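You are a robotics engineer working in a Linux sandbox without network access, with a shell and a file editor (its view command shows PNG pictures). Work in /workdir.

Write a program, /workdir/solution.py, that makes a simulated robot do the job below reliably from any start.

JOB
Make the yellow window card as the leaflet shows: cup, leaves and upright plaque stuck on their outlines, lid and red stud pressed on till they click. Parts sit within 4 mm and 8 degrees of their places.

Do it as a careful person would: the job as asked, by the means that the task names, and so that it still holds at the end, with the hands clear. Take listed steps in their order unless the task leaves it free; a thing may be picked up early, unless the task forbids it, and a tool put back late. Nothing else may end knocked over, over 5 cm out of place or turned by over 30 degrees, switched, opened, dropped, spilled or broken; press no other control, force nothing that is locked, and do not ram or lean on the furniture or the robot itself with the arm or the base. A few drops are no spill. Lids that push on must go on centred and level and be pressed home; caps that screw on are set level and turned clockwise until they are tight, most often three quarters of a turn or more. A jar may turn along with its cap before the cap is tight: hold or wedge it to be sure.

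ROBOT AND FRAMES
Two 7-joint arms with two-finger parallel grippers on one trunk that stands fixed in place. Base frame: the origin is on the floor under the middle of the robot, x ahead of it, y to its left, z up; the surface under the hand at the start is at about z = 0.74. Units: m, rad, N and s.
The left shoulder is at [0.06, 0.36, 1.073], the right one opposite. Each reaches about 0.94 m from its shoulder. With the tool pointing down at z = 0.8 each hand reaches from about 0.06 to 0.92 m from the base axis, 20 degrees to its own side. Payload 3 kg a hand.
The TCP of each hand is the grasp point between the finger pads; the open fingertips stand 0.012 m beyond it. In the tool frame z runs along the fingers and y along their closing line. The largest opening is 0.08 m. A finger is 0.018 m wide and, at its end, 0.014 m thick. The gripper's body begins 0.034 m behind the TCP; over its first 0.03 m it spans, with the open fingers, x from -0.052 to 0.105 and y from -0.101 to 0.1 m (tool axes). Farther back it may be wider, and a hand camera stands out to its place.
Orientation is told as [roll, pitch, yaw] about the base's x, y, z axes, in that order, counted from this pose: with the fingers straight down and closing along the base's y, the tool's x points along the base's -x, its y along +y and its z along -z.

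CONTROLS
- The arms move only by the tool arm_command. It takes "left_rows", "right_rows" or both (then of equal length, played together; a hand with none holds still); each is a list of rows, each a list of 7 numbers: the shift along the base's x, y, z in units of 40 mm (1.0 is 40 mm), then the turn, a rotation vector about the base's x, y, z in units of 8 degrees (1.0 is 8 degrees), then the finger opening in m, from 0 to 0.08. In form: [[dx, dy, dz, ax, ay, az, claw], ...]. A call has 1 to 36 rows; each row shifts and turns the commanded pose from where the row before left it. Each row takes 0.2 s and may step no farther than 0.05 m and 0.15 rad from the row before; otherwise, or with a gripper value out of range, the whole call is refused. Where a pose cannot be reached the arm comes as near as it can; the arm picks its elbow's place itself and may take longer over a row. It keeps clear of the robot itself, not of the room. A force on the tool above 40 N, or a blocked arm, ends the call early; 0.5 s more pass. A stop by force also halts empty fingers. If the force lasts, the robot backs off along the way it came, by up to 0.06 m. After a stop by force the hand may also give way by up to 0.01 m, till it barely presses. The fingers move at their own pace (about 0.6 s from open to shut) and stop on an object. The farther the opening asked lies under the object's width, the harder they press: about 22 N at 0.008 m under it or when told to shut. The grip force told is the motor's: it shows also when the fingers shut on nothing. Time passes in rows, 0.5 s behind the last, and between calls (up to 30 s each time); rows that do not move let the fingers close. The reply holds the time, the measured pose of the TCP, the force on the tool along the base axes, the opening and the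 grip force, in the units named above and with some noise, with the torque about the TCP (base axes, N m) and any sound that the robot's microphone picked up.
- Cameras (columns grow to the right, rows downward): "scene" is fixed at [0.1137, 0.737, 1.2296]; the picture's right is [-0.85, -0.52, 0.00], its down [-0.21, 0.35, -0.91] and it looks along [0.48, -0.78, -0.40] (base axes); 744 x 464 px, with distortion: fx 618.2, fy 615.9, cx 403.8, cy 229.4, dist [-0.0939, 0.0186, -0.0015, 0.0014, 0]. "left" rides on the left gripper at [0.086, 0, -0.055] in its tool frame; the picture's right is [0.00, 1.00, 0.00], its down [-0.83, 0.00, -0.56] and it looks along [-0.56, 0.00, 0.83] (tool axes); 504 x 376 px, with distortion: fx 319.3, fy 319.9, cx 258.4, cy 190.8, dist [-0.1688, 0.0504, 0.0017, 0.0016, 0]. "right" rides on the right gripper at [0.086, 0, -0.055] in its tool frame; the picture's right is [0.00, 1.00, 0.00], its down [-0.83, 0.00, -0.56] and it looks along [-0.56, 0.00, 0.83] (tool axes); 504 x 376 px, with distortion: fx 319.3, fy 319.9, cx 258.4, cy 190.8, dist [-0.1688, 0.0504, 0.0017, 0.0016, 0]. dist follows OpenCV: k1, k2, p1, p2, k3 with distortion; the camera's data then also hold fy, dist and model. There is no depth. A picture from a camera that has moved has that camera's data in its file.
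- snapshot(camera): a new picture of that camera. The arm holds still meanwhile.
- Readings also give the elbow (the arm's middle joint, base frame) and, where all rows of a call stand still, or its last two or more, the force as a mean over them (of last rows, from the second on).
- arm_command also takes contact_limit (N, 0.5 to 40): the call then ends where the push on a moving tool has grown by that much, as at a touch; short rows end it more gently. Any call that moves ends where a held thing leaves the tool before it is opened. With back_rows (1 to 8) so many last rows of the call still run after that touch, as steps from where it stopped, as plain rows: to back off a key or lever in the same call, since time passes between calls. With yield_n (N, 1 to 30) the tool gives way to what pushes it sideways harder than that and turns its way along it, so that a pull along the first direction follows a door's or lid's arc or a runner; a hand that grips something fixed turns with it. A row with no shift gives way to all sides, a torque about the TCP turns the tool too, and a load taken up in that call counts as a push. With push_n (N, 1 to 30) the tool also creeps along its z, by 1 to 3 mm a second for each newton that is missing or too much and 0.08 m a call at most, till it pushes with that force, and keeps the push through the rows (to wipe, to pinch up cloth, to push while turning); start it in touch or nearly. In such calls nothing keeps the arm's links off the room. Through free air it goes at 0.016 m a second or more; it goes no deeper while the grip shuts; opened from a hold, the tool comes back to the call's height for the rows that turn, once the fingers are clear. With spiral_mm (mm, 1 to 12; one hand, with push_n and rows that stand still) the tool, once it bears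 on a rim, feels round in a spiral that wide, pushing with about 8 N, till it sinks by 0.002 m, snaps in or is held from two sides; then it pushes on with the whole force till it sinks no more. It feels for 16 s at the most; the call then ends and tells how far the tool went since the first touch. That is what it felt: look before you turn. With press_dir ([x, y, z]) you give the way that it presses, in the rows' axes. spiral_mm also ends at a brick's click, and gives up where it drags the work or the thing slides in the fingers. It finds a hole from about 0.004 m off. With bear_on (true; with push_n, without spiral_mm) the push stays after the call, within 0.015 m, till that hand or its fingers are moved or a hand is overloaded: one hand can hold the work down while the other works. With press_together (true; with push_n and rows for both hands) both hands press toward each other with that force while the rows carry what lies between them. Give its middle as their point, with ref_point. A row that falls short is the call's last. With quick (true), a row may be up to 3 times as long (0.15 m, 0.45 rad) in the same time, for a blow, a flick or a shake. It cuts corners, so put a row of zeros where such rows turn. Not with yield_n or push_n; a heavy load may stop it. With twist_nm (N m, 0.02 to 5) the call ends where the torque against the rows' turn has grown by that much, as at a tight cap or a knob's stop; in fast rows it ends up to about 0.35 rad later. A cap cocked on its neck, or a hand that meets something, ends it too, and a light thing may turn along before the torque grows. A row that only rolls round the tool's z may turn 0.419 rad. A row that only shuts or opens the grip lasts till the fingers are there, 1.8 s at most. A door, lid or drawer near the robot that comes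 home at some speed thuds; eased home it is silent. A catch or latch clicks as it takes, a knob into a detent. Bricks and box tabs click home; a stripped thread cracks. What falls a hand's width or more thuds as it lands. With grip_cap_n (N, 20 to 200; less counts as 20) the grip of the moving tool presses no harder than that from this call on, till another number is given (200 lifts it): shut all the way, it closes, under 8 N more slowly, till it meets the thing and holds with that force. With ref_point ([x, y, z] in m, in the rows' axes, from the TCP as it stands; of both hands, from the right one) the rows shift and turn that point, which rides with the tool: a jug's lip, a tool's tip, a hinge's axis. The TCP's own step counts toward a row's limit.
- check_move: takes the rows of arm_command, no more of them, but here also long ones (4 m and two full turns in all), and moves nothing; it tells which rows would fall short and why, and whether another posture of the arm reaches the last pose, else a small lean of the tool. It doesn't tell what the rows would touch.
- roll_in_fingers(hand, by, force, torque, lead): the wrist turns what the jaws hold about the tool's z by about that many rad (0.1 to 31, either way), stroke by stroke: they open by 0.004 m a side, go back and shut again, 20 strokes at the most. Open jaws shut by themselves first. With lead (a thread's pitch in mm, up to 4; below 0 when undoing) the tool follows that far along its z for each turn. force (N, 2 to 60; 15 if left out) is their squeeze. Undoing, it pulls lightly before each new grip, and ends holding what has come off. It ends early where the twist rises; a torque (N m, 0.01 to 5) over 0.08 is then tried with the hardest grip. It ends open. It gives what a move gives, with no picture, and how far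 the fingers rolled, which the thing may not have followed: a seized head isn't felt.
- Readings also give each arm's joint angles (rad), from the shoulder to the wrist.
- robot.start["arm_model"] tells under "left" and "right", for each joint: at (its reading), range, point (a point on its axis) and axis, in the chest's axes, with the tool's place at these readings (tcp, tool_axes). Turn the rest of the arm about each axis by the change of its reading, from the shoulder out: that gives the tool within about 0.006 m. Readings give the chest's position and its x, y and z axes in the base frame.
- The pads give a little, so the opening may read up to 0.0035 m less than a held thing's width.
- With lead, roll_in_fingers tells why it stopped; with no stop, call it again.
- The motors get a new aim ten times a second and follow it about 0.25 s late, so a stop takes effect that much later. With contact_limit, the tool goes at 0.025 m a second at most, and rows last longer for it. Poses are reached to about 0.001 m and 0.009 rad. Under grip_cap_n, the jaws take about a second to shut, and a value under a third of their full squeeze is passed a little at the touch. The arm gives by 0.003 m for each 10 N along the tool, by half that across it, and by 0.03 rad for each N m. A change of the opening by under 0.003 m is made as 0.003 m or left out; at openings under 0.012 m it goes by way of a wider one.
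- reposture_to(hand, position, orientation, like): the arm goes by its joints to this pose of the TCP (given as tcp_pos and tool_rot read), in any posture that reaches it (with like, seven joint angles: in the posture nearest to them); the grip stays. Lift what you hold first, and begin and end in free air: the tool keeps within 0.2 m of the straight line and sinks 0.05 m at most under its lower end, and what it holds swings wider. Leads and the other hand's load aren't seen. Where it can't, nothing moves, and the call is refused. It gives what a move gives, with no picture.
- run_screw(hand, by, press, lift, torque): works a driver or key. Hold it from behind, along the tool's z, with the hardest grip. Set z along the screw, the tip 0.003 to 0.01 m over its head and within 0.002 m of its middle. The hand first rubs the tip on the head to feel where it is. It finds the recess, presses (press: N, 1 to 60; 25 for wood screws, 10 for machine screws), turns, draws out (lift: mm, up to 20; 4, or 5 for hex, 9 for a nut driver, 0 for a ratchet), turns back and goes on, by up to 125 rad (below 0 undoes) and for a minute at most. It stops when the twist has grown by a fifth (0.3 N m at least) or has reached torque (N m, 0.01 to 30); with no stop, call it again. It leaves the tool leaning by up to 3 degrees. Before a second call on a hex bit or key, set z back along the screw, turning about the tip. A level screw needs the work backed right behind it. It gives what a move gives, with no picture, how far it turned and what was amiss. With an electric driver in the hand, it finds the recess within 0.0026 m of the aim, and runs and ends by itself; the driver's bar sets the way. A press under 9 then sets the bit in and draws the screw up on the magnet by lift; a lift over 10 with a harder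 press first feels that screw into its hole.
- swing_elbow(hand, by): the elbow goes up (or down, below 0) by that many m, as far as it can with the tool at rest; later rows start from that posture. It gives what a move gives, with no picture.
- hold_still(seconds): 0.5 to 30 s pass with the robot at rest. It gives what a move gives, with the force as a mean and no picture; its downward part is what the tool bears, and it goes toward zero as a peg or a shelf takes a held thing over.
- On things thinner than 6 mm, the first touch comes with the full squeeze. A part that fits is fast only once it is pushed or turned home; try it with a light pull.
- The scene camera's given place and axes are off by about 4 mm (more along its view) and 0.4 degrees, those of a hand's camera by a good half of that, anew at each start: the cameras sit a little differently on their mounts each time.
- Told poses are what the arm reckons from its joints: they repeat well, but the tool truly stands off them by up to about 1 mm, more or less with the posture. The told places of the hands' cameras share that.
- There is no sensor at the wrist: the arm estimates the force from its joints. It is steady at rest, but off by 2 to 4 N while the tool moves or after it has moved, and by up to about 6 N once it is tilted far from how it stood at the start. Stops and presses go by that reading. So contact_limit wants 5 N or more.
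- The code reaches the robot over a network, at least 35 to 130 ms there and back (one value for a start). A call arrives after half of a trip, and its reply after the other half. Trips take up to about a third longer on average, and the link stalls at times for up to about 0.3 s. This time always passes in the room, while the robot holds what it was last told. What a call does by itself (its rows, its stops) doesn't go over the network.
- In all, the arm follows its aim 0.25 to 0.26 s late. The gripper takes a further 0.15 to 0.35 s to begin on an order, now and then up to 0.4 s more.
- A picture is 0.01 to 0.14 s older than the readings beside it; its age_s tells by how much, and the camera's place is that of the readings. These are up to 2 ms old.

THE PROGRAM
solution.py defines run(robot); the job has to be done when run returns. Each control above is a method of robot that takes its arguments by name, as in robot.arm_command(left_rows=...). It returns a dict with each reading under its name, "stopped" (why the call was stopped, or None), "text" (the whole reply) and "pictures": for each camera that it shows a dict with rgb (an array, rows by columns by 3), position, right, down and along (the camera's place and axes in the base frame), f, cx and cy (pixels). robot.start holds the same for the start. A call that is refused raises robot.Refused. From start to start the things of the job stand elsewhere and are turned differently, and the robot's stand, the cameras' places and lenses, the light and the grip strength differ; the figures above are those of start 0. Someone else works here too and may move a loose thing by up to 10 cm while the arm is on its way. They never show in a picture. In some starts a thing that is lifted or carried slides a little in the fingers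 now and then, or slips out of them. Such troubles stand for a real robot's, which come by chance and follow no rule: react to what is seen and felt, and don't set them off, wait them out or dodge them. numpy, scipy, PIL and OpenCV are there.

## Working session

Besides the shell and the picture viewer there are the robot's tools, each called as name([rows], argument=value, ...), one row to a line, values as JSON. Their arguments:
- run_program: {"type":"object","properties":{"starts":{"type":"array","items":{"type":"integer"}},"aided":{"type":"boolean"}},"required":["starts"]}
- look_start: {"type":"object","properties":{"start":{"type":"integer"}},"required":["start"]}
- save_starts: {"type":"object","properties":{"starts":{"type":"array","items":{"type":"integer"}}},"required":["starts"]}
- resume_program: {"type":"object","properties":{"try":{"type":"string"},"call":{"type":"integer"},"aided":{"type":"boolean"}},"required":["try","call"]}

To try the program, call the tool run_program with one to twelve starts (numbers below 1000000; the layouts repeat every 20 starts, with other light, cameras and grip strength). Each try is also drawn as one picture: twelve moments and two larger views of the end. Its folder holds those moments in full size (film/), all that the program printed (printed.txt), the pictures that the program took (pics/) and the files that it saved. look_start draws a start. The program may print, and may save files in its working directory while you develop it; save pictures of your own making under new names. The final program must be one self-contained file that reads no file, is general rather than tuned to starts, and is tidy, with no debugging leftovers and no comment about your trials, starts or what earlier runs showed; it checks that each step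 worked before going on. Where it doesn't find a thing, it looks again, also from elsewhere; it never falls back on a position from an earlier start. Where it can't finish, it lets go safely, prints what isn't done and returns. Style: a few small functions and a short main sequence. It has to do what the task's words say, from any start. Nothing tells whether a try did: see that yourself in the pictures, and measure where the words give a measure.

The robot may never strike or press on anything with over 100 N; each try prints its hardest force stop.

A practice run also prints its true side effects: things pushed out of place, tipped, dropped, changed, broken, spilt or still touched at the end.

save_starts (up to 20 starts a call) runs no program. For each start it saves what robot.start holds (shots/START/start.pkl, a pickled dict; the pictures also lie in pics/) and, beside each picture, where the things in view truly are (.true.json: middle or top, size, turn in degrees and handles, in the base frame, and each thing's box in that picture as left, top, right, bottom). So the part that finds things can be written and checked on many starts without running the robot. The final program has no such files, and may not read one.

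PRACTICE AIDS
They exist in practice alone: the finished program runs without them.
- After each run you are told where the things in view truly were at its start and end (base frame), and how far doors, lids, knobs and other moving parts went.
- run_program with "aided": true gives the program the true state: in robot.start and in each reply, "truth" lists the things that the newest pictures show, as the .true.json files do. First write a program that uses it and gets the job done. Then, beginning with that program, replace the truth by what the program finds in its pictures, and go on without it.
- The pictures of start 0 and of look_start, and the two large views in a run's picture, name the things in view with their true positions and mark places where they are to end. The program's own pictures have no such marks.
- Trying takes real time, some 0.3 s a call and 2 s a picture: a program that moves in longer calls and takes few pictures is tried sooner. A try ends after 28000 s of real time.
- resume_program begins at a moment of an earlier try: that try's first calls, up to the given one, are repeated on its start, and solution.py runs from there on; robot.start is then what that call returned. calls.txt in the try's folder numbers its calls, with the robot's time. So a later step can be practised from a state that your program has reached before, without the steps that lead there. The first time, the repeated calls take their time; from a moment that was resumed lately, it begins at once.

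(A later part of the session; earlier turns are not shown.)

```bash
cd /workdir && sed -n 840,1241p solution.py; cp solution.py dev/final116.py
```

```text
        hand, grip = self.handiest(thing, [gripping(*way) for way in product(ways, (0, 180), (0, -15))])
        hand.opening = grip.opening
        self.travel(hand, raised(thing @ grip.pose, CLOSE))
        if not hand.take(kind, thing, grip):
            return
        if not on_edge:
            hand = self.hand_over(hand, BY_SIDES if grip.spare else BY_ENDS[kind])
            thing = pose(0.55, 0.03 * hand.sign)
        elif not grip.spare:
            hand.held = pose(0, 0, -0.018, lean=40)
        if hand.holds():
            self.set_aside(hand, self.free_spot(thing))

    def hand_over(self, giver, way):
        """The hands meet tip to tip, level and crosswise; gives the one that has the thing then."""
        taker, meeting = self.other(giver), pose(max(self.board[0, 0] + 0.1, 0.58), 0.13, 0.92)
        apart = {hand: meeting @ pose(y=0.15 * hand.sign) for hand in self.hands}
        self.travel(giver, raised(apart[giver], -0.1))
        giver.move(apart[giver], meeting @ pose(lean=45 * giver.sign, roll=-90 * giver.sign))
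        if giver.holds():
            thing = giver.pose @ giver.held @ pose(z=TOPS[giver.kind], roll=180)
            grip = min((gripping(way, yaw, 0) for yaw in (0, 180)), key=lambda g: abs(angles(thing @ g.pose)[0]))
            taker.opening = grip.opening
            taker.move(apart[taker], thing @ grip.pose @ pose(z=0.05))
            taker.move(thing @ grip.pose, step=0.005, contact_limit=10)
            taker.close_on(giver.kind, grip)
        empty, keeper = (giver, taker) if taker.holds() else (taker, giver)
        empty.kind = None
        empty.set_fingers(0.08)
        for hand in empty, keeper:
            hand.move(hand.pose @ pose(z=0.05), apart[hand])
            hand.raise_elbow()
        return keeper

    def check_hold(self, hand, view):
        """Measures how the thing sits in the fingers; tells whether it is still there."""
        if not hand.holds():
            return False
        look, held = LOOKS[hand.kind], hand.pose @ hand.held
        spread = (2, 1, 1.5, 4 if look.period else 0.1, 4, 1)
        fits = [fit([view], look, raised(held, -slid), spread, 0.004) for slid in (0, 0.003, 0.006)]
        thing, share = max(fits, key=lambda f: f[1] + 0.25 * (f is fits[0]))
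        if share > 0.3:
            hand.held = within(hand.pose, thing)
        return True

    def plan_placing(self, hand, place, turns=None):
        """The turn of the place that is handiest for the held thing."""
        def cost(turn):
            goal = place @ turn @ np.linalg.inv(hand.held)
            return self.cost(hand, hand.grip, goal, relief) + 0.01 * hand.turn_to(goal).sum()

        relief = self.relief(place)
        return min((pose(yaw=yaw) for yaw in turns or alike(hand.kind)), key=cost)

    def bring(self, hand, place, turns=None, aim=None):
        """Lines the held thing up over a place on the card; gives the hand's pose for setting it there.

        aim, given the picture from high above, may shift the place. Gives None if the thing is lost.
        """
        for _ in range(TRIES):
            turn = self.plan_placing(hand, self.card @ place, turns)
            for height in (HOVER if aim else CARRY, 0.015):
                self.travel(hand, raised(self.card @ place @ turn @ np.linalg.inv(hand.held), height))
                view = hand.look()
                if not self.check_hold(hand, view):
                    return None
                if not self.track_card(view):
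                    self.find_card(hand)
                    break
                if aim and height == HOVER:
                    place = aim(view)
            else:
                return self.card @ place @ turn @ np.linalg.inv(hand.held)
        raise Unfinished('the card cannot be made out from close by')

    def inspect(self, hand, kind, place):
        """Looks down on the card from over the hand; gives the things near the place, in its frame."""
        hand.lift(BOARD + 0.1 - hand.pose[2, 3])
        view = hand.look()
        if not self.track_card(view):
            self.find_card(hand)
            view = hand.look()
        self.note([view], [kind])
        place = self.card @ place
        if kind == 'bead':
            return beads_on(view, place)
        near = [place] + [thing for thing in self.things[kind] if gap(thing, place) < 0.02]
        fits = [settle(view, kind, thing, place[2, 3]) for thing in near]
        return [within(place, thing) for thing in distinct(fits, LOOKS[kind])]

    def press_on(self, hand, kind, place, force=10):
        """Presses on a thing's top with the fingertips: shut, or as wide as the cup's rim."""
        yaw, lean, roll = angles(hand.pose)
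        top = raised(self.card @ place, TOPS[kind])
        top = pose(*top[:3, 3], yaw, lean, roll) @ pose(np.clip(0.001 * lean, -0.009, 0.009), 0, 0.012)
        hand.opening = 0.036 if kind == 'cup' else 0.0
        self.travel(hand, raised(top, 0.015))
        felt = hand.set_down(top)
        if felt:
            hand.press(force)
        hand.lift(0.04)
        return felt


# ---------------------------------------------------------------- the steps

def sits(bench, hand, kind, place, limit):
    """Where the thing lies on the card, if that is within the limit of its place and not askew."""
    period = {'leaf': 180, 'plaque': 360}.get(kind)
    for off in bench.inspect(hand, kind, place):
        if gap(off, pose()) < limit and (not period or abs(wrap(angles(off)[0], 0, period)) < 5):
            return place @ pose(*off[:2, 3])


def fetch(bench, kind, place):
    """Picks the thing up. A leaf or plaque that is wedged on the card or hidden by it is tipped out first."""
    if kind not in SPARE:
        return bench.pick(kind, place)
    for hand in bench.right, bench.left:
        with suppress(Unfinished):
            return bench.pick(kind, place, leans=(0,))
        carry_card(bench, pose(y=-0.12 * hand.sign) @ bench.card, tipper=hand)
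        bench.survey()
    return bench.pick(kind, place, leans=(0,))


def stick_on(bench, kind, place, hand=None):
    """Sets a thing on its outline, unless the hand just left it there, and presses it fast."""
    for limit in np.linspace(0.0027, 0.0032, TRIES):
        if hand is None:
            hand = fetch(bench, kind, place)
            goal = bench.bring(hand, place)
            if goal is not None:
                hand.set_down(goal)
                hand.release()
            else:
                bench.things[kind] = []
        lies = sits(bench, hand, kind, place, limit)
        if lies is not None and bench.press_on(hand, kind, lies):
            if sits(bench, hand, kind, place, limit + 0.0005) is not None:
                return lies
        hand = None
    raise Unfinished(f'the {kind} does not sit on its outline')


def stick_cup(bench):
    bench.cup = stick_on(bench, 'cup', RING)


def next_spot(beads):
    """The spot at the cup's wall that leaves the most room between all three beads."""
    plans = combinations([pose(yaw=yaw) @ pose(0.012) for yaw in AROUND], 3 - len(beads))
    return max(plans, key=lambda plan: min(gap(a, b) for a in plan for b in (*plan, *beads) if a is not b))[0]


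def put_bead(bench, spot):
    """Lets a bead go below the rim, over a spot of the cup's floor; gives the hand that did."""
    place = spot @ pose(-0.004, 0, TOPS['cup'] - CUP_FLOOR - GRIPS['bead'].tips)
    hand = bench.pick('bead', place)
    goal = bench.bring(hand, place)
    if goal is not None:
        hand.set_down(goal)
        hand.move(pose(*0.004 * (bench.card @ spot)[:2, 0], 0.001) @ hand.pose, step=0.002)
        hand.release()
    return hand


def add_beads(bench, beads=()):
    """Puts beads in till three show on the cup's floor."""
    floor = raised(bench.cup, CUP_FLOOR)
    for _ in range(3 * TRIES):
        if len(beads) >= 3:
            return
        beads = bench.inspect(put_bead(bench, floor @ next_spot(beads)), 'bead', floor)
    raise Unfinished('the beads are not all in the cup')


def level_beads(bench):
    """Shuts the fingers along the cup's rim from four sides, which topples a bead that stands proud."""
    for yaw in 0, 90, 45, 135:
        rim = bench.card @ raised(bench.cup, TOPS['cup'] + 0.012)
        hand, grip = bench.handiest(rim, [Grip(0, 0.04, 0, pose(yaw=yaw + half)) for half in (0, 180)])
        hand.opening = grip.opening
        bench.travel(hand, raised(rim @ grip.pose, 0.015))
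        hand.set_down(rim @ grip.pose)
        hand.set_fingers(0)
        hand.release()
        beads = bench.inspect(hand, 'bead', raised(bench.cup, CUP_FLOOR))
    add_beads(bench, beads)


def fill_cup(bench):
    try:
        add_beads(bench)
    except Unfinished:  # a missing bead may lie on another one or on the rim
        level_beads(bench)


def close_cup(bench):
    """Sets the lid on the cup, lets go and presses on its middle till it clicks."""
    seat = raised(bench.cup, LID_SEAT)

    def over_cup(view):
        cup, share = fit([view], LOOKS['cup'], bench.card @ bench.cup, (3, 3, 1, 0.1, 0.5, 0.5))
        return pose(*within(bench.card, cup)[:2, 3], seat[2, 3]) if share > 0.5 else seat

    for attempt in range(TRIES + 1):
        hand = bench.pick('lid', seat)
        goal = bench.bring(hand, seat, aim=over_cup)
        if goal is None:
            continue
        hand.clicked = False
        hand.set_down(goal)
        hand.release()
        for off in bench.inspect(hand, 'lid', seat):
            if gap(off, pose()) < 0.005 and not hand.clicked:
                bench.press_on(hand, 'lid', seat @ pose(*off[:2, 3]), 25)
        if hand.clicked:
            stick_on(bench, 'lid', LID, hand)
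            return
        if attempt % 2:
            bench.set_aside(bench.pick('lid', seat), bench.free_spot(bench.card @ seat))
            level_beads(bench)
    raise Unfinished('the lid does not click')


def folding_place(bench):
    """Where both hands reach the card best, with its hinge to the left."""
    x, y = bench.board.mean(1)
    return pose(np.clip(0.62, x - 0.07, x + 0.04), np.clip(-0.03, y - 0.09, y + 0.05), BOARD, yaw=-90)


def ready_stud(bench, card):
    """Sees that the stud lies where the right hand gets it while the left one holds the card shut."""
    for _ in range(TRIES):
        stud = bench.locate('stud')
        (near, far), (right, _) = bench.board
        x, y = stud[:2, 3]
        if near < x < min(far - 0.02, 0.78) and right < y < card[1, 3] - 0.13:
            return
        spot = bench.free_spot(card, (-0.26, -0.15))
        bench.set_aside(bench.pick('stud', within(bench.card, spot)), spot)
    raise Unfinished('the stud cannot be put within reach')


def tip_out(hand):
    """Tilts the held card toward the hand's side, so that what lies loose on it slides off."""
    level = raised(hand.pose, 0.035)
    about = pose(*level[:3, 3])
    tilts = [about @ pose(roll=-roll * hand.sign) @ within(about, level) for roll in range(0, 57, 4)]
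    hand.move(*tilts)
    hand.move(*tilts[::-1])


def swing_card(bench, hand, grip, target):
    """Takes the lifted card to the target, turning it over the middle of the board."""
    goal = raised(target @ grip, LIFT)
    middle = pose(bench.board[0].mean() - 0.04, target[1, 3], goal[2, 3])
    hand.move(*(np.c_[p[:, :3], middle[:, 3]] for p in (hand.pose, goal)), goal, step=0.02)
    bench.card = hand.pose @ np.linalg.inv(grip)
    bench.card[2, 3] = BOARD


def carry_card(bench, target, tipper=None):
    """Carries the card by its lid to the target; a cup that comes off is stuck on again first."""
    hands, leans = ([tipper], (0,)) if tipper else (bench.hands, LEANS)
    for _ in range(TRIES):
        if gap(bench.card, target) < 0.02 and abs(angles(within(target, bench.card))[0]) < 8:
            return
        plans = {h: bench.plan_grasp(h, 'lid', bench.card @ LID, target @ LID, leans, True) for h in hands}
        hand = min(plans, key=lambda h: plans[h][0])
        grip, hand.opening = LID @ plans[hand][1].pose, GRIPS['lid'].opening
        bench.travel(hand, raised(bench.card @ grip, HOVER))
        if not bench.track_card(hand.look()):
            bench.find_card(hand)
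            continue
        if hand.take('lid', bench.card @ LID, plans[hand][1]):
            if not bench.card_stays(hand):
                if tipper:
                    tip_out(hand)
                swing_card(bench, hand, grip, target)
            if hand.holds():
                hand.set_down(bench.card @ grip)
            hand.release()
        bench.things['cup'] = bench.things['lid'] = bench.things['bead'] = []
        stick_on(bench, 'lid', LID, hand)
    raise Unfinished('the card cannot be moved')


def on_cover(card, radius, angle, lean):
    """The left hand's pose with its fingertips' edge on the cover, that far from the hinge."""
    return card @ pose(-0.05, -0.063, 0.0013, lean=-angle) @ pose(-radius, lean=angle + lean) @ pose(-0.009, 0, 0.012)


# The fingertips' way over the cover: distance from the hinge, the cover's angle and the hand's lean.
LIFTING = ((0.096, 9, 20), (0.095, 15, 25), (0.094, 22, 30), (0.092, 30, 35), (0.09, 45, 40),
           (0.088, 60, 45), (0.088, 75, 45), (0.088, 90, 45), (0.086, 100, 45))
FOLDING = (0.078, 110, 45), (0.064, 120, 40), (0.052, 130, 34), (0.042, 140, 27)
SHUTTING = (0.042, 150, 22), (0.042, 160, 20)


def fold_cover(bench):
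    """The right hand pins the back panel while the left one swings the cover over and keeps it down."""
    left, right = bench.hands
    bench.find_card(left)
    card = bench.card
    left.opening, right.opening = 0.0, 0.08
    under = on_cover(card, 0.112, 4.5, 18)
    bench.travel(left, raised(under, 0.02))
    left.move(under, step=0.01, contact_limit=6)
    left.busy = True
    pin = card @ pose(0.042, -0.054, 0.0013, 180, 17, 3) @ pose(0.009, 0.054, 0.012)
    bench.travel(right, raised(pin, 0.012))
    right.touch(raised(pin, -0.004), 5)
    right.press(15, bear_on=True)
    left.move(on_cover(card, 0.096, 5, 18), step=0.005)
    left.move(*(on_cover(card, *at) for at in LIFTING), step=0.012)
    left.move(*(on_cover(card, *at) for at in FOLDING), step=0.005)
    right.move(raised(right.pose, 0.008), step=0.002)  # only takes the load off
    way_out = [card @ pose(x, 0, z) @ within(card, right.pose) for x, z in ((0.005, 0.007), (0.085, 0.067))]
    if right.move(*way_out, step=0.02):
        right.move(*way_out, step=0.005)
    left.move(*(on_cover(card, *at) for at in SHUTTING), raised(on_cover(card, 0.042, 180, 20), 0.006), step=0.004)
    bench.card_kind = 'shut card'


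def is_shut(bench):
    """Whether the right hand sees the printed flower on its side of the window."""
    bench.travel(bench.right, raised(bench.card @ POST @ pose(yaw=180, lean=12), HOVER))
    view = bench.right.look()
    if not bench.track_card(view):
        return False
    petals = carry(bench.card @ RING, circle(37, 1)[None, np.arange(-7, 8), 0, :3])
    return np.mean(sample(view.tone['yellow'], view.pixels(petals)) < 0) > 0.6


def press_stud(bench):
    """The right hand presses the stud home, leaning away from the left one, which then lets go."""
    for _ in range(TRIES):
        ready_stud(bench, folding_place(bench))
        hand = bench.pick('stud', POST, (12,))
        hand.clicked = False
        goal = bench.bring(hand, POST, turns=(180,))
        if goal is not None:
            hand.set_down(raised(goal, 0.002))
            if hand.holds() and not hand.clicked:
                hand.move(raised(hand.pose, -0.02), step=0.002, contact_limit=25)
            hand.release()
        lies = sits(bench, hand, 'stud', POST, 0.004)
        if lies is not None and not hand.clicked:
            bench.press_on(hand, 'stud', lies, 30)
        if lies is not None and hand.clicked:
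            bench.left.lift(0.04)
            bench.left.busy = False
            return
    raise Unfinished('the stud does not click')


def shut_card(bench):
    """Brings the card to where both hands reach it and folds it; the left hand stays on the cover."""
    target = folding_place(bench)
    for _ in range(3):
        ready_stud(bench, target)
        carry_card(bench, target)
        fold_cover(bench)
        if is_shut(bench):
            return
        bench.left.lift(0.12)
        bench.left.busy, bench.card_kind = False, 'card'
        bench.find_card(bench.right)
    raise Unfinished('the cover does not fold shut')


STEPS = {'cup': stick_cup, 'beads': fill_cup, 'lid': close_cup, 'fold': shut_card, 'stud': press_stud,
         'first leaf': lambda bench: stick_on(bench, 'leaf', LEAVES[0]),
         'second leaf': lambda bench: stick_on(bench, 'leaf', LEAVES[1]),
         'plaque': lambda bench: stick_on(bench, 'plaque', PLAQUE)}


def clear_away(bench):
    """Sets down what a hand still holds and takes both hands back."""
    for hand in bench.hands[::-1]:
        if hand.holds():
            hand.move(raised(hand.pose, TABLE - hand.pose[2, 3]), step=0.004, contact_limit=6)
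            hand.release()
        hand.lift(0.03)
    for hand in bench.hands:
        bench.park(hand)


def run(robot):
    bench, to_do = Bench(robot), list(STEPS)
    try:
        for name, step in STEPS.items():
            step(bench)
            to_do.remove(name)
        print('The card is made.')
    except (Unfinished, robot.Refused) as trouble:
        print(f'Not done: {", ".join(to_do)} ({trouble}).')
    with suppress(Unfinished, robot.Refused):
        clear_away(bench)
```

run_program(starts=[420,421,422,423,424,425,426,427,428,429])

```text
start 420: the program ran to its end; ended at 513 s after 330 calls; force stops 0; side effects: none; picture: runs/116_start420/film.png
truly, at the start (base frame, m): yellow window card middle [0.62, -0.085, 0.754], turned -90.0 degrees; shaker cup middle [0.584, 0.134, 0.758], turned -61.0 degrees; gold shaker bead middle [0.506, -0.082, 0.754], turned -30.0 degrees; gold shaker bead middle [0.529, 0.123, 0.754], turned -92.0 degrees; gold shaker bead middle [0.472, 0.286, 0.754], turned 14.0 degrees; stick-on leaf middle [0.68, -0.235, 0.761], turned -90.0 degrees; stick-on leaf middle [0.68, -0.305, 0.761], turned -90.0 degrees; stick-on plaque middle [0.6, -0.27, 0.761], turned -90.0 degrees; shaker lid middle [0.67, 0.319, 0.755], turned 59.0 degrees; red press stud middle [0.453, -0.159, 0.755], turned 50.0 degrees; yellow window card cover middle [0.611, 0.014, 0.76], turned to 11.0 degrees (shut 180.0, open 0.0); pink project board middle [0.59, -0.035, 0.749], turned -90.0 degrees; window card leaflet middle [0.905, -0.137, 0.873], turned -79.0 degrees
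truly, at the end (base frame, m): yellow window card middle [0.626, -0.033, 0.754], turned -91.0 degrees; shaker cup middle [0.655, -0.035, 0.759], turned -62.0 degrees; gold shaker bead middle [0.663, -0.037, 0.759], turned -33.0 degrees; gold shaker bead middle [0.653, -0.024, 0.759], turned -93.0 degrees; gold shaker bead middle [0.648, -0.043, 0.759], turned 13.0 degrees; stick-on leaf middle [0.593, -0.045, 0.756], turned 124.0 degrees; stick-on leaf middle [0.599, -0.016, 0.756], turned -126.0 degrees; stick-on plaque middle [0.564, -0.032, 0.756], turned -91.0 degrees; shaker lid middle [0.656, -0.035, 0.766], turned 58.0 degrees; red press stud middle [0.605, -0.07, 0.758], turned 139.0 degrees
truly, parts that move: yellow window card cover turns from 180 (shut) to 0 (open) degrees: 11 at the start, 11 to 180.1 on the way, 179.7 at the end
The card is made.

start 421: the program ran to its end; ended at 534 s after 330 calls; force stops 0; side effects: none; picture: runs/116_start421/film.png
truly, at the start (base frame, m): yellow window card middle [0.586, -0.028, 0.754], turned 21.0 degrees; shaker cup middle [0.475, 0.121, 0.758], turned 178.0 degrees; gold shaker bead middle [0.57, 0.112, 0.754], turned -95.0 degrees; gold shaker bead middle [0.747, -0.053, 0.754], turned 136.0 degrees; gold shaker bead middle [0.698, 0.089, 0.754], turned -53.0 degrees; stick-on leaf middle [0.68, -0.235, 0.761], turned -90.0 degrees; stick-on leaf middle [0.68, -0.305, 0.761], turned -90.0 degrees; stick-on plaque middle [0.6, -0.27, 0.761], turned -90.0 degrees; shaker lid middle [0.755, 0.253, 0.753], turned -171.0 degrees; red press stud middle [0.745, -0.275, 0.755], turned -51.0 degrees; yellow window card cover middle [0.496, -0.071, 0.76], turned to 11.0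 degrees (shut 180.0, open 0.0); pink project board middle [0.59, -0.035, 0.749], turned -90.0 degrees
truly, at the end (base frame, m): yellow window card middle [0.625, -0.033, 0.754], turned -89.0 degrees; shaker cup middle [0.655, -0.033, 0.76], turned 69.0 degrees; gold shaker bead middle [0.654, -0.021, 0.759], turned 155.0 degrees; gold shaker bead middle [0.668, -0.035, 0.759], turned 26.0 degrees; gold shaker bead middle [0.648, -0.041, 0.759], turned -163.0 degrees; stick-on leaf middle [0.593, -0.046, 0.756], turned 126.0 degrees; stick-on leaf middle [0.599, -0.016, 0.755], turned -125.0 degrees; stick-on plaque middle [0.563, -0.033, 0.756], turned -89.0 degrees; shaker lid middle [0.655, -0.033, 0.766], turned 80.0 degrees; red press stud middle [0.605, -0.071, 0.758], turned 23.0 degrees
truly, parts that move: yellow window card cover turns from 180 (shut) to 0 (open) degrees: 11 at the start, 10.9 to 180.1 on the way, 179.7 at the end
The card is made.

start 422: the program ran to its end; ended at 541 s after 330 calls; force stops 0; side effects: none; picture: runs/116_start422/film.png
truly, at the start (base frame, m): yellow window card middle [0.683, 0.053, 0.754], turned 125.0 degrees; shaker cup middle [0.696, 0.394, 0.758], turned -10.0 degrees; gold shaker bead middle [0.862, 0.366, 0.754], turned 59.0 degrees; gold shaker bead middle [0.767, 0.312, 0.754], turned -109.0 degrees; gold shaker bead middle [0.755, 0.19, 0.754], turned -44.0 degrees; stick-on leaf middle [0.83, -0.135, 0.761], turned -90.0 degrees; stick-on leaf middle [0.83, -0.205, 0.761], turned -90.0 degrees; stick-on plaque middle [0.75, -0.17, 0.761], turned -90.0 degrees; shaker lid middle [0.593, 0.242, 0.755], turned -97.0 degrees; red press stud middle [0.675, -0.213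, 0.755], turned -146.0 degrees; pink project board middle [0.74, 0.065, 0.749], turned -90.0 degrees; yellow window card cover middle [0.747, -0.023, 0.76], turned to 11.0 degrees (shut 180.0, open 0.0)
truly, at the end (base frame, m): yellow window card middle [0.675, -0.03, 0.754], turned -89.0 degrees; shaker cup middle [0.704, -0.031, 0.759], turned 141.0 degrees; gold shaker bead middle [0.705, -0.019, 0.759], turned -161.0 degrees; gold shaker bead middle [0.714, -0.037, 0.759], turned 45.0 degrees; gold shaker bead middle [0.694, -0.038, 0.759], turned 96.0 degrees; stick-on leaf middle [0.644, -0.045, 0.756], turned 127.0 degrees; stick-on leaf middle [0.649, -0.014, 0.756], turned -123.0 degrees; stick-on plaque middle [0.613, -0.032, 0.756], turned -89.0 degrees; shaker lid middle [0.704, -0.03, 0.766], turned 44.0 degrees; red press stud middle [0.655, -0.068, 0.758], turned -55.0 degrees
truly, parts that move: yellow window card cover turns from 180 (shut) to 0 (open) degrees: 11 at the start, 10.9 to 180.1 on the way, 179.7 at the end
The card is made.

start 423: the program ran to its end; ended at 502 s after 320 calls; force stops 0; side effects: none; picture: runs/116_start423/film.png
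truly, at the start (base frame, m): yellow window card middle [0.59, 0.058, 0.754], turned -8.0 degrees; shaker cup middle [0.537, 0.296, 0.758], turned -99.0 degrees; gold shaker bead middle [0.518, 0.381, 0.754], turned 140.0 degrees; gold shaker bead middle [0.561, 0.421, 0.754], turned -76.0 degrees; gold shaker bead middle [0.763, 0.331, 0.744], turned -125.0 degrees; stick-on leaf middle [0.68, -0.135, 0.761], turned -90.0 degrees; stick-on leaf middle [0.68, -0.205, 0.761], turned -90.0 degrees; stick-on plaque middle [0.6, -0.17, 0.761], turned -90.0 degrees; shaker lid middle [0.7, 0.364, 0.755], turned 28.0 degrees; red press stud middle [0.722, -0.001, 0.755], turned 100.0 degrees; yellow window card cover middle [0.491, 0.063, 0.76], turned to 11.0 degrees (shut 180.0, open 0.0); pink project board middle [0.59, 0.065, 0.749], turned -90.0 degrees; window card leaflet middle [0.928, -0.016, 0.873], turned -108.0 degrees
truly, at the end (base frame, m): yellow window card middle [0.622, -0.031, 0.754], turned -91.0 degrees; shaker cup middle [0.653, -0.031, 0.759], turned -180.0 degrees; gold shaker bead middle [0.641, -0.033, 0.759], turned 30.0 degrees; gold shaker bead middle [0.655, -0.022, 0.759], turned -155.0 degrees; gold shaker bead middle [0.661, -0.038, 0.759], turned 154.0 degrees; stick-on leaf middle [0.59, -0.044, 0.756], turned 125.0 degrees; stick-on leaf middle [0.597, -0.014, 0.756], turned -125.0 degrees; stick-on plaque middle [0.561, -0.031, 0.756], turned -90.0 degrees; shaker lid middle [0.653, -0.032, 0.766], turned -53.0 degrees; red press stud middle [0.602, -0.068, 0.758], turned -165.0 degrees
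truly, parts that move: yellow window card cover turns from 180 (shut) to 0 (open) degrees: 11 at the start, 11 to 180.1 on the way, 179.7 at the end
The card is made.

start 424: the program ran to its end; ended at 457 s after 301 calls; force stops 0; side effects: none; picture: runs/116_start424/film.png
truly, at the start (base frame, m): yellow window card middle [0.627, -0.004, 0.754], turned -179.0 degrees; shaker cup middle [0.796, 0.257, 0.758], turned -56.0 degrees; gold shaker bead middle [0.504, 0.15, 0.754], turned -20.0 degrees; gold shaker bead middle [0.531, -0.086, 0.754], turned -65.0 degrees; gold shaker bead middle [0.524, 0.014, 0.754], turned 69.0 degrees; stick-on leaf middle [0.73, -0.235, 0.761], turned -90.0 degrees; stick-on leaf middle [0.73, -0.305, 0.761], turned -90.0 degrees; stick-on plaque middle [0.65, -0.27, 0.761], turned -90.0 degrees; shaker lid middle [0.724, 0.356, 0.755], turned 121.0 degrees; red press stud middle [0.707, -0.387, 0.755], turned -74.0 degrees; yellow window card cover middle [0.726, 0.007, 0.76], turned to 11.0 degrees (shut 180.0, open 0.0); pink project board middle [0.64, -0.035, 0.749], turned -90.0 degrees; window card leaflet middle [0.964, 0.006, 0.873], turned -88.0 degrees
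truly, at the end (base frame, m): yellow window card middle [0.629, -0.037, 0.754], turned -91.0 degrees; shaker cup middle [0.658, -0.037, 0.759], turned 33.0 degrees; gold shaker bead middle [0.659, -0.032, 0.759], turned 62.0 degrees; gold shaker bead middle [0.668, -0.045, 0.759], turned 27.0 degrees; gold shaker bead middle [0.648, -0.044, 0.759], turned 159.0 degrees; stick-on leaf middle [0.595, -0.048, 0.756], turned 124.0 degrees; stick-on leaf middle [0.601, -0.02, 0.756], turned -126.0 degrees; stick-on plaque middle [0.567, -0.036, 0.756], turned -91.0 degrees; shaker lid middle [0.658, -0.037, 0.766], turned -149.0 degrees; red press stud middle [0.608, -0.073, 0.758], turned 17.0 degrees
truly, parts that move: yellow window card cover turns from 180 (shut) to 0 (open) degrees: 11 at the start, 11 to 180.1 on the way, 179.7 at the end
The card is made.

start 425: the program ran to its end; ended at 505 s after 318 calls; force stops 0; side effects: none; picture: runs/116_start425/film.png
truly, at the start (base frame, m): yellow window card middle [0.713, 0.065, 0.754], turned -107.0 degrees; shaker cup middle [0.559, 0.142, 0.758], turned 95.0 degrees; gold shaker bead middle [0.676, 0.322, 0.754], turned -46.0 degrees; gold shaker bead middle [0.604, 0.231, 0.754], turned -7.0 degrees; gold shaker bead middle [0.727, 0.431, 0.754], turned 29.0 degrees; stick-on leaf middle [0.78, -0.135, 0.761], turned -90.0 degrees; stick-on leaf middle [0.78, -0.205, 0.761], turned -90.0 degrees; stick-on plaque middle [0.7, -0.17, 0.761], turned -90.0 degrees; shaker lid middle [0.755, 0.281, 0.757], turned -90.0 degrees; red press stud middle [0.785, -0.287, 0.755], turned 100.0 degrees; yellow window card cover middle [0.734, 0.163, 0.76], turned to 11.0 degrees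 (shut 180.0, open 0.0); pink project board middle [0.69, 0.065, 0.749], turned -90.0 degrees
truly, at the end (base frame, m): yellow window card middle [0.624, -0.031, 0.754], turned -90.0 degrees; shaker cup middle [0.654, -0.031, 0.759], turned 115.0 degrees; gold shaker bead middle [0.647, -0.042, 0.759], turned -27.0 degrees; gold shaker bead middle [0.649, -0.021, 0.759], turned 12.0 degrees; gold shaker bead middle [0.663, -0.033, 0.759], turned 49.0 degrees; stick-on leaf middle [0.591, -0.043, 0.756], turned 126.0 degrees; stick-on leaf middle [0.597, -0.014, 0.756], turned -124.0 degrees; stick-on plaque middle [0.562, -0.031, 0.756], turned -90.0 degrees; shaker lid middle [0.654, -0.031, 0.765], turned -70.0 degrees; red press stud middle [0.604, -0.068, 0.758], turned -169.0 degrees
truly, parts that move: yellow window card cover turns from 180 (shut) to 0 (open) degrees: 11 at the start, 10.9 to 180.1 on the way, 179.7 at the end
The card is made.

start 426: the program ran to its end; ended at 481 s after 301 calls; force stops 0; side effects: none; picture: runs/116_start426/film.png
truly, at the start (base frame, m): yellow window card middle [0.72, -0.135, 0.754], turned -90.0 degrees; shaker cup middle [0.57, 0.109, 0.758], turned 20.0 degrees; gold shaker bead middle [0.636, 0.131, 0.754], turned -84.0 degrees; gold shaker bead middle [0.588, -0.069, 0.754], turned -112.0 degrees; gold shaker bead middle [0.617, -0.102, 0.754], turned 75.0 degrees; stick-on leaf middle [0.78, -0.285, 0.761], turned -90.0 degrees; stick-on leaf middle [0.78, -0.355, 0.761], turned -90.0 degrees; stick-on plaque middle [0.7, -0.32, 0.761], turned -90.0 degrees; shaker lid middle [0.798, 0.078, 0.756], turned 171.0 degrees; red press stud middle [0.749, -0.211, 0.755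], turned -138.0 degrees; yellow window card cover middle [0.711, -0.036, 0.76], turned to 11.0 degrees (shut 180.0, open 0.0); pink project board middle [0.69, -0.085, 0.749], turned -90.0 degrees
truly, at the end (base frame, m): yellow window card middle [0.623, -0.039, 0.754], turned -90.0 degrees; shaker cup middle [0.653, -0.039, 0.759], turned 20.0 degrees; gold shaker bead middle [0.654, -0.029, 0.759], turned -84.0 degrees; gold shaker bead middle [0.643, -0.044, 0.759], turned -109.0 degrees; gold shaker bead middle [0.66, -0.044, 0.759], turned 76.0 degrees; stick-on leaf middle [0.59, -0.051, 0.756], turned 125.0 degrees; stick-on leaf middle [0.598, -0.024, 0.756], turned -125.0 degrees; stick-on plaque middle [0.561, -0.038, 0.756], turned -90.0 degrees; shaker lid middle [0.653, -0.039, 0.766], turned 141.0 degrees; red press stud middle [0.603, -0.076, 0.758], turned -47.0 degrees
truly, parts that move: yellow window card cover turns from 180 (shut) to 0 (open) degrees: 11 at the start, 11 to 180.1 on the way, 179.7 at the end
The card is made.

start 427: the program ran to its end; ended at 496 s after 318 calls; force stops 0; side effects: none; picture: runs/116_start427/film.png
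truly, at the start (base frame, m): yellow window card middle [0.546, 0.185, 0.755], turned -171.0 degrees; shaker cup middle [0.495, 0.318, 0.758], turned 45.0 degrees; gold shaker bead middle [0.419, 0.092, 0.754], turned -84.0 degrees; gold shaker bead middle [0.539, 0.442, 0.754], turned 131.0 degrees; gold shaker bead middle [0.671, 0.315, 0.754], turned 45.0 degrees; stick-on leaf middle [0.63, -0.135, 0.761], turned -90.0 degrees; stick-on leaf middle [0.63, -0.205, 0.761], turned -90.0 degrees; stick-on plaque middle [0.55, -0.17, 0.761], turned -90.0 degrees; shaker lid middle [0.64, 0.411, 0.755], turned 122.0 degrees; red press stud middle [0.713, -0.256, 0.745], turned -75.0 degrees; yellow window card cover middle [0.642, 0.209, 0.762], turned to 11.0 degrees (shut 180.0, open 0.0); window card leaflet middle [0.875, -0.013, 0.873], turned -94.0 degrees; pink project board middle [0.54, 0.065, 0.749], turned -90.0 degrees
truly, at the end (base frame, m): yellow window card middle [0.585, -0.03, 0.754], turned -91.0 degrees; shaker cup middle [0.615, -0.031, 0.759], turned 124.0 degrees; gold shaker bead middle [0.623, -0.035, 0.759], turned -4.0 degrees; gold shaker bead middle [0.617, -0.019, 0.759], turned -150.0 degrees; gold shaker bead middle [0.607, -0.036, 0.759], turned 86.0 degrees; stick-on leaf middle [0.553, -0.042, 0.756], turned 124.0 degrees; stick-on leaf middle [0.56, -0.013, 0.756], turned -126.0 degrees; stick-on plaque middle [0.523, -0.029, 0.756], turned -91.0 degrees; shaker lid middle [0.616, -0.031, 0.766], turned -158.0 degrees; red press stud middle [0.565, -0.067, 0.758], turned 16.0 degrees; pink project board middle [0.54, 0.065, 0.749], turned -90.0 degrees; yellow window card cover middle [0.577, -0.03, 0.753], turned to 179.7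 degrees (shut 180.0, open 0.0)
truly, parts that move: yellow window card cover turns from 180 (shut) to 0 (open) degrees: 11 at the start, 11 to 180.1 on the way, 179.7 at the end
The card is made.

start 428: the program ran to its end; ended at 577 s after 359 calls; force stops 0; side effects: none; picture: runs/116_start428/film.png
truly, at the start (base frame, m): yellow window card middle [0.562, -0.043, 0.754], turned 167.0 degrees; shaker cup middle [0.52, 0.113, 0.758], turned -131.0 degrees; gold shaker bead middle [0.536, 0.289, 0.754], turned 139.0 degrees; gold shaker bead middle [0.646, 0.089, 0.754], turned 58.0 degrees; gold shaker bead middle [0.736, 0.323, 0.754], turned -89.0 degrees; stick-on leaf middle [0.68, -0.235, 0.761], turned -90.0 degrees; stick-on leaf middle [0.68, -0.305, 0.761], turned -90.0 degrees; stick-on plaque middle [0.6, -0.27, 0.761], turned -90.0 degrees; shaker lid middle [0.614, 0.336, 0.755], turned -104.0 degrees; red press stud middle [0.566, -0.207, 0.755], turned 137.0 degrees; pink project board middle [0.59, -0.035, 0.749], turned -90.0 degrees; yellow window card cover middle [0.661, -0.057, 0.76], turned to 11.0 degrees (shut 180.0, open 0.0); window card leaflet middle [0.888, 0.047, 0.873], turned -97.0 degrees
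truly, at the end (base frame, m): yellow window card middle [0.626, -0.033, 0.754], turned -91.0 degrees; shaker cup middle [0.656, -0.034, 0.759], turned -32.0 degrees; gold shaker bead middle [0.668, -0.037, 0.759], turned -123.0 degrees; gold shaker bead middle [0.657, -0.021, 0.759], turned 157.0 degrees; gold shaker bead middle [0.647, -0.039, 0.759], turned 11.0 degrees; stick-on leaf middle [0.6, -0.016, 0.756], turned 54.0 degrees; stick-on leaf middle [0.594, -0.047, 0.756], turned 124.0 degrees; stick-on plaque middle [0.564, -0.032, 0.756], turned -91.0 degrees; shaker lid middle [0.657, -0.033, 0.766], turned -2.0 degrees; red press stud middle [0.605, -0.07, 0.758], turned -133.0 degrees
truly, parts that move: yellow window card cover turns from 180 (shut) to 0 (open) degrees: 11 at the start, 11 to 180.1 on the way, 179.7 at the end
The card is made.

start 429: the program ran to its end; ended at 588 s after 371 calls; force stops 0; side effects: none; picture: runs/116_start429/film.png
truly, at the start (base frame, m): yellow window card middle [0.659, 0.022, 0.754], turned 99.0 degrees; shaker cup middle [0.688, 0.387, 0.758], turned 73.0 degrees; gold shaker bead middle [0.682, 0.163, 0.754], turned -54.0 degrees; gold shaker bead middle [0.629, 0.391, 0.754], turned 101.0 degrees; gold shaker bead middle [0.556, 0.388, 0.754], turned 138.0 degrees; stick-on leaf middle [0.68, -0.185, 0.761], turned -90.0 degrees; stick-on leaf middle [0.68, -0.255, 0.761], turned -90.0 degrees; stick-on plaque middle [0.6, -0.22, 0.761], turned -90.0 degrees; shaker lid middle [0.486, 0.168, 0.755], turned 123.0 degrees; red press stud middle [0.478, 0.072, 0.755], turned -57.0 degrees; yellow window card cover middle [0.683, -0.075, 0.76], turned to 11.0 degrees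 (shut 180.0, open 0.0); pink project board middle [0.59, 0.015, 0.749], turned -90.0 degrees
truly, at the end (base frame, m): yellow window card middle [0.625, -0.033, 0.754], turned -90.0 degrees; shaker cup middle [0.654, -0.034, 0.76], turned -111.0 degrees; gold shaker bead middle [0.646, -0.04, 0.759], turned 116.0 degrees; gold shaker bead middle [0.656, -0.022, 0.759], turned -85.0 degrees; gold shaker bead middle [0.666, -0.037, 0.759], turned -54.0 degrees; stick-on leaf middle [0.599, -0.017, 0.756], turned -125.0 degrees; stick-on leaf middle [0.594, -0.048, 0.756], turned 125.0 degrees; stick-on plaque middle [0.564, -0.033, 0.756], turned -90.0 degrees; shaker lid middle [0.653, -0.033, 0.766], turned -67.0 degrees; red press stud middle [0.605, -0.07, 0.758], turned 32.0 degrees
truly, parts that move: yellow window card cover turns from 180 (shut) to 0 (open) degrees: 11 at the start, 10.9 to 180.1 on the way, 179.7 at the end
The card is made.
```

```bash
cd /workdir && cat > dev/endu2.py <<'EOF'
import numpy as np
D={420:((626,-33,-91),(655,-35),(599,-16,-126),(593,-45,124),(564,-32,-91),(605,-70),(656,-35)),
421:((625,-33,-89),(655,-33),(599,-16,-125),(593,-46,126),(563,-33,-89),(605,-71),(655,-33)),
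422:((675,-30,-89),(704,-31),(649,-14,-123),(644,-45,127),(613,-32,-89),(655,-68),(704,-30)),
423:((622,-31,-91),(653,-31),(597,-14,-125),(590,-44,125),(561,-31,-90),(602,-68),(653,-32)),
424:((629,-37,-91),(658,-37),(601,-20,-126),(595,-48,124),(567,-36,-91),(608,-73),(658,-37)),
425:((624,-31,-90),(654,-31),(597,-14,-124),(591,-43,126),(562,-31,-90),(604,-68),(654,-31)),
426:((623,-39,-90),(653,-39),(598,-24,-125),(590,-51,125),(561,-38,-90),(603,-76),(653,-39)),
427:((585,-30,-91),(615,-31),(560,-13,-126),(553,-42,124),(523,-29,-91),(565,-67),(616,-31)),
428:((626,-33,-91),(656,-34),(600,-16,54),(594,-47,124),(564,-32,-91),(605,-70),(657,-33)),
429:((625,-33,-90),(654,-34),(599,-17,-125),(594,-48,125),(564,-33,-90),(605,-70),(653,-33))}
N=(('cup',0,30,None),('leaf1',-16,-27,-35),('leaf2',13,-33,35),('plaque',0,-60,0),('stud',37,-20,None),('lid',0,30,None))
for s,(c,*P) in D.items():
    a=np.radians(c[2]);R=np.array([[np.cos(a),np.sin(a)],[-np.sin(a),np.cos(a)]]);o=[]
    for (k,u,v,y),p in zip(N,P):
        e=R@(np.array(p[:2])-c[:2])-[u,v]
        o.append(f"{k}({e[0]:+.1f},{e[1]:+.1f}"+('' if y is None else f",{(p[2]-c[2]-y+90)%180-90:+.0f}d")+')')
    print(s,*o)
EOF
python dev/endu2.py
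```

```text
420 cup(+1.5,-1.0) leaf1(-0.5,-0.3,+0d) leaf2(-0.4,+0.2,+0d) plaque(+0.1,-2.0,+0d) stud(+0.4,-0.4) lid(+1.5,+0.0)
421 cup(+0.5,-0.0) leaf1(-1.5,+1.3,-1d) leaf2(-0.6,+0.8,+0d) plaque(-1.1,-2.0,+0d) stud(+0.6,-0.7) lid(+0.5,-0.0)
422 cup(+1.5,-1.0) leaf1(-0.5,+1.3,+1d) leaf2(+1.5,+1.7,+1d) plaque(+0.9,-2.0,+0d) stud(+0.6,-0.7) lid(+0.5,-1.0)
423 cup(-0.5,+1.0) leaf1(-0.6,+1.7,+1d) leaf2(+0.6,+1.2,+1d) plaque(+1.1,-1.0,+1d) stud(+0.3,+0.6) lid(+0.5,+1.0)
424 cup(-0.5,-1.0) leaf1(-0.5,-1.3,+0d) leaf2(-1.4,-0.8,+0d) plaque(+0.1,-2.0,+0d) stud(-0.6,-0.4) lid(-0.5,-1.0)
425 cup(+0.0,+0.0) leaf1(-1.0,+0.0,+1d) leaf2(-1.0,+0.0,+1d) plaque(-0.0,-2.0,+0d) stud(+0.0,-0.0) lid(+0.0,+0.0)
426 cup(+0.0,+0.0) leaf1(+1.0,+2.0,+0d) leaf2(-1.0,+0.0,+0d) plaque(-1.0,-2.0,+0d) stud(+0.0,-0.0) lid(+0.0,+0.0)
427 cup(+0.5,+0.0) leaf1(-0.6,+1.7,+0d) leaf2(-0.4,+1.2,+0d) plaque(+0.1,-2.0,+0d) stud(+0.3,+0.6) lid(+0.5,+1.0)
428 cup(+0.5,+0.0) leaf1(-0.5,+0.7,+0d) leaf2(+1.6,+1.2,+0d) plaque(+0.1,-2.0,+0d) stud(+0.4,-0.4) lid(-0.5,+1.0)
429 cup(+1.0,-1.0) leaf1(+0.0,+1.0,+0d) leaf2(+2.0,+2.0,+0d) plaque(-0.0,-1.0,+0d) stud(+0.0,-0.0) lid(+0.0,-2.0)
```

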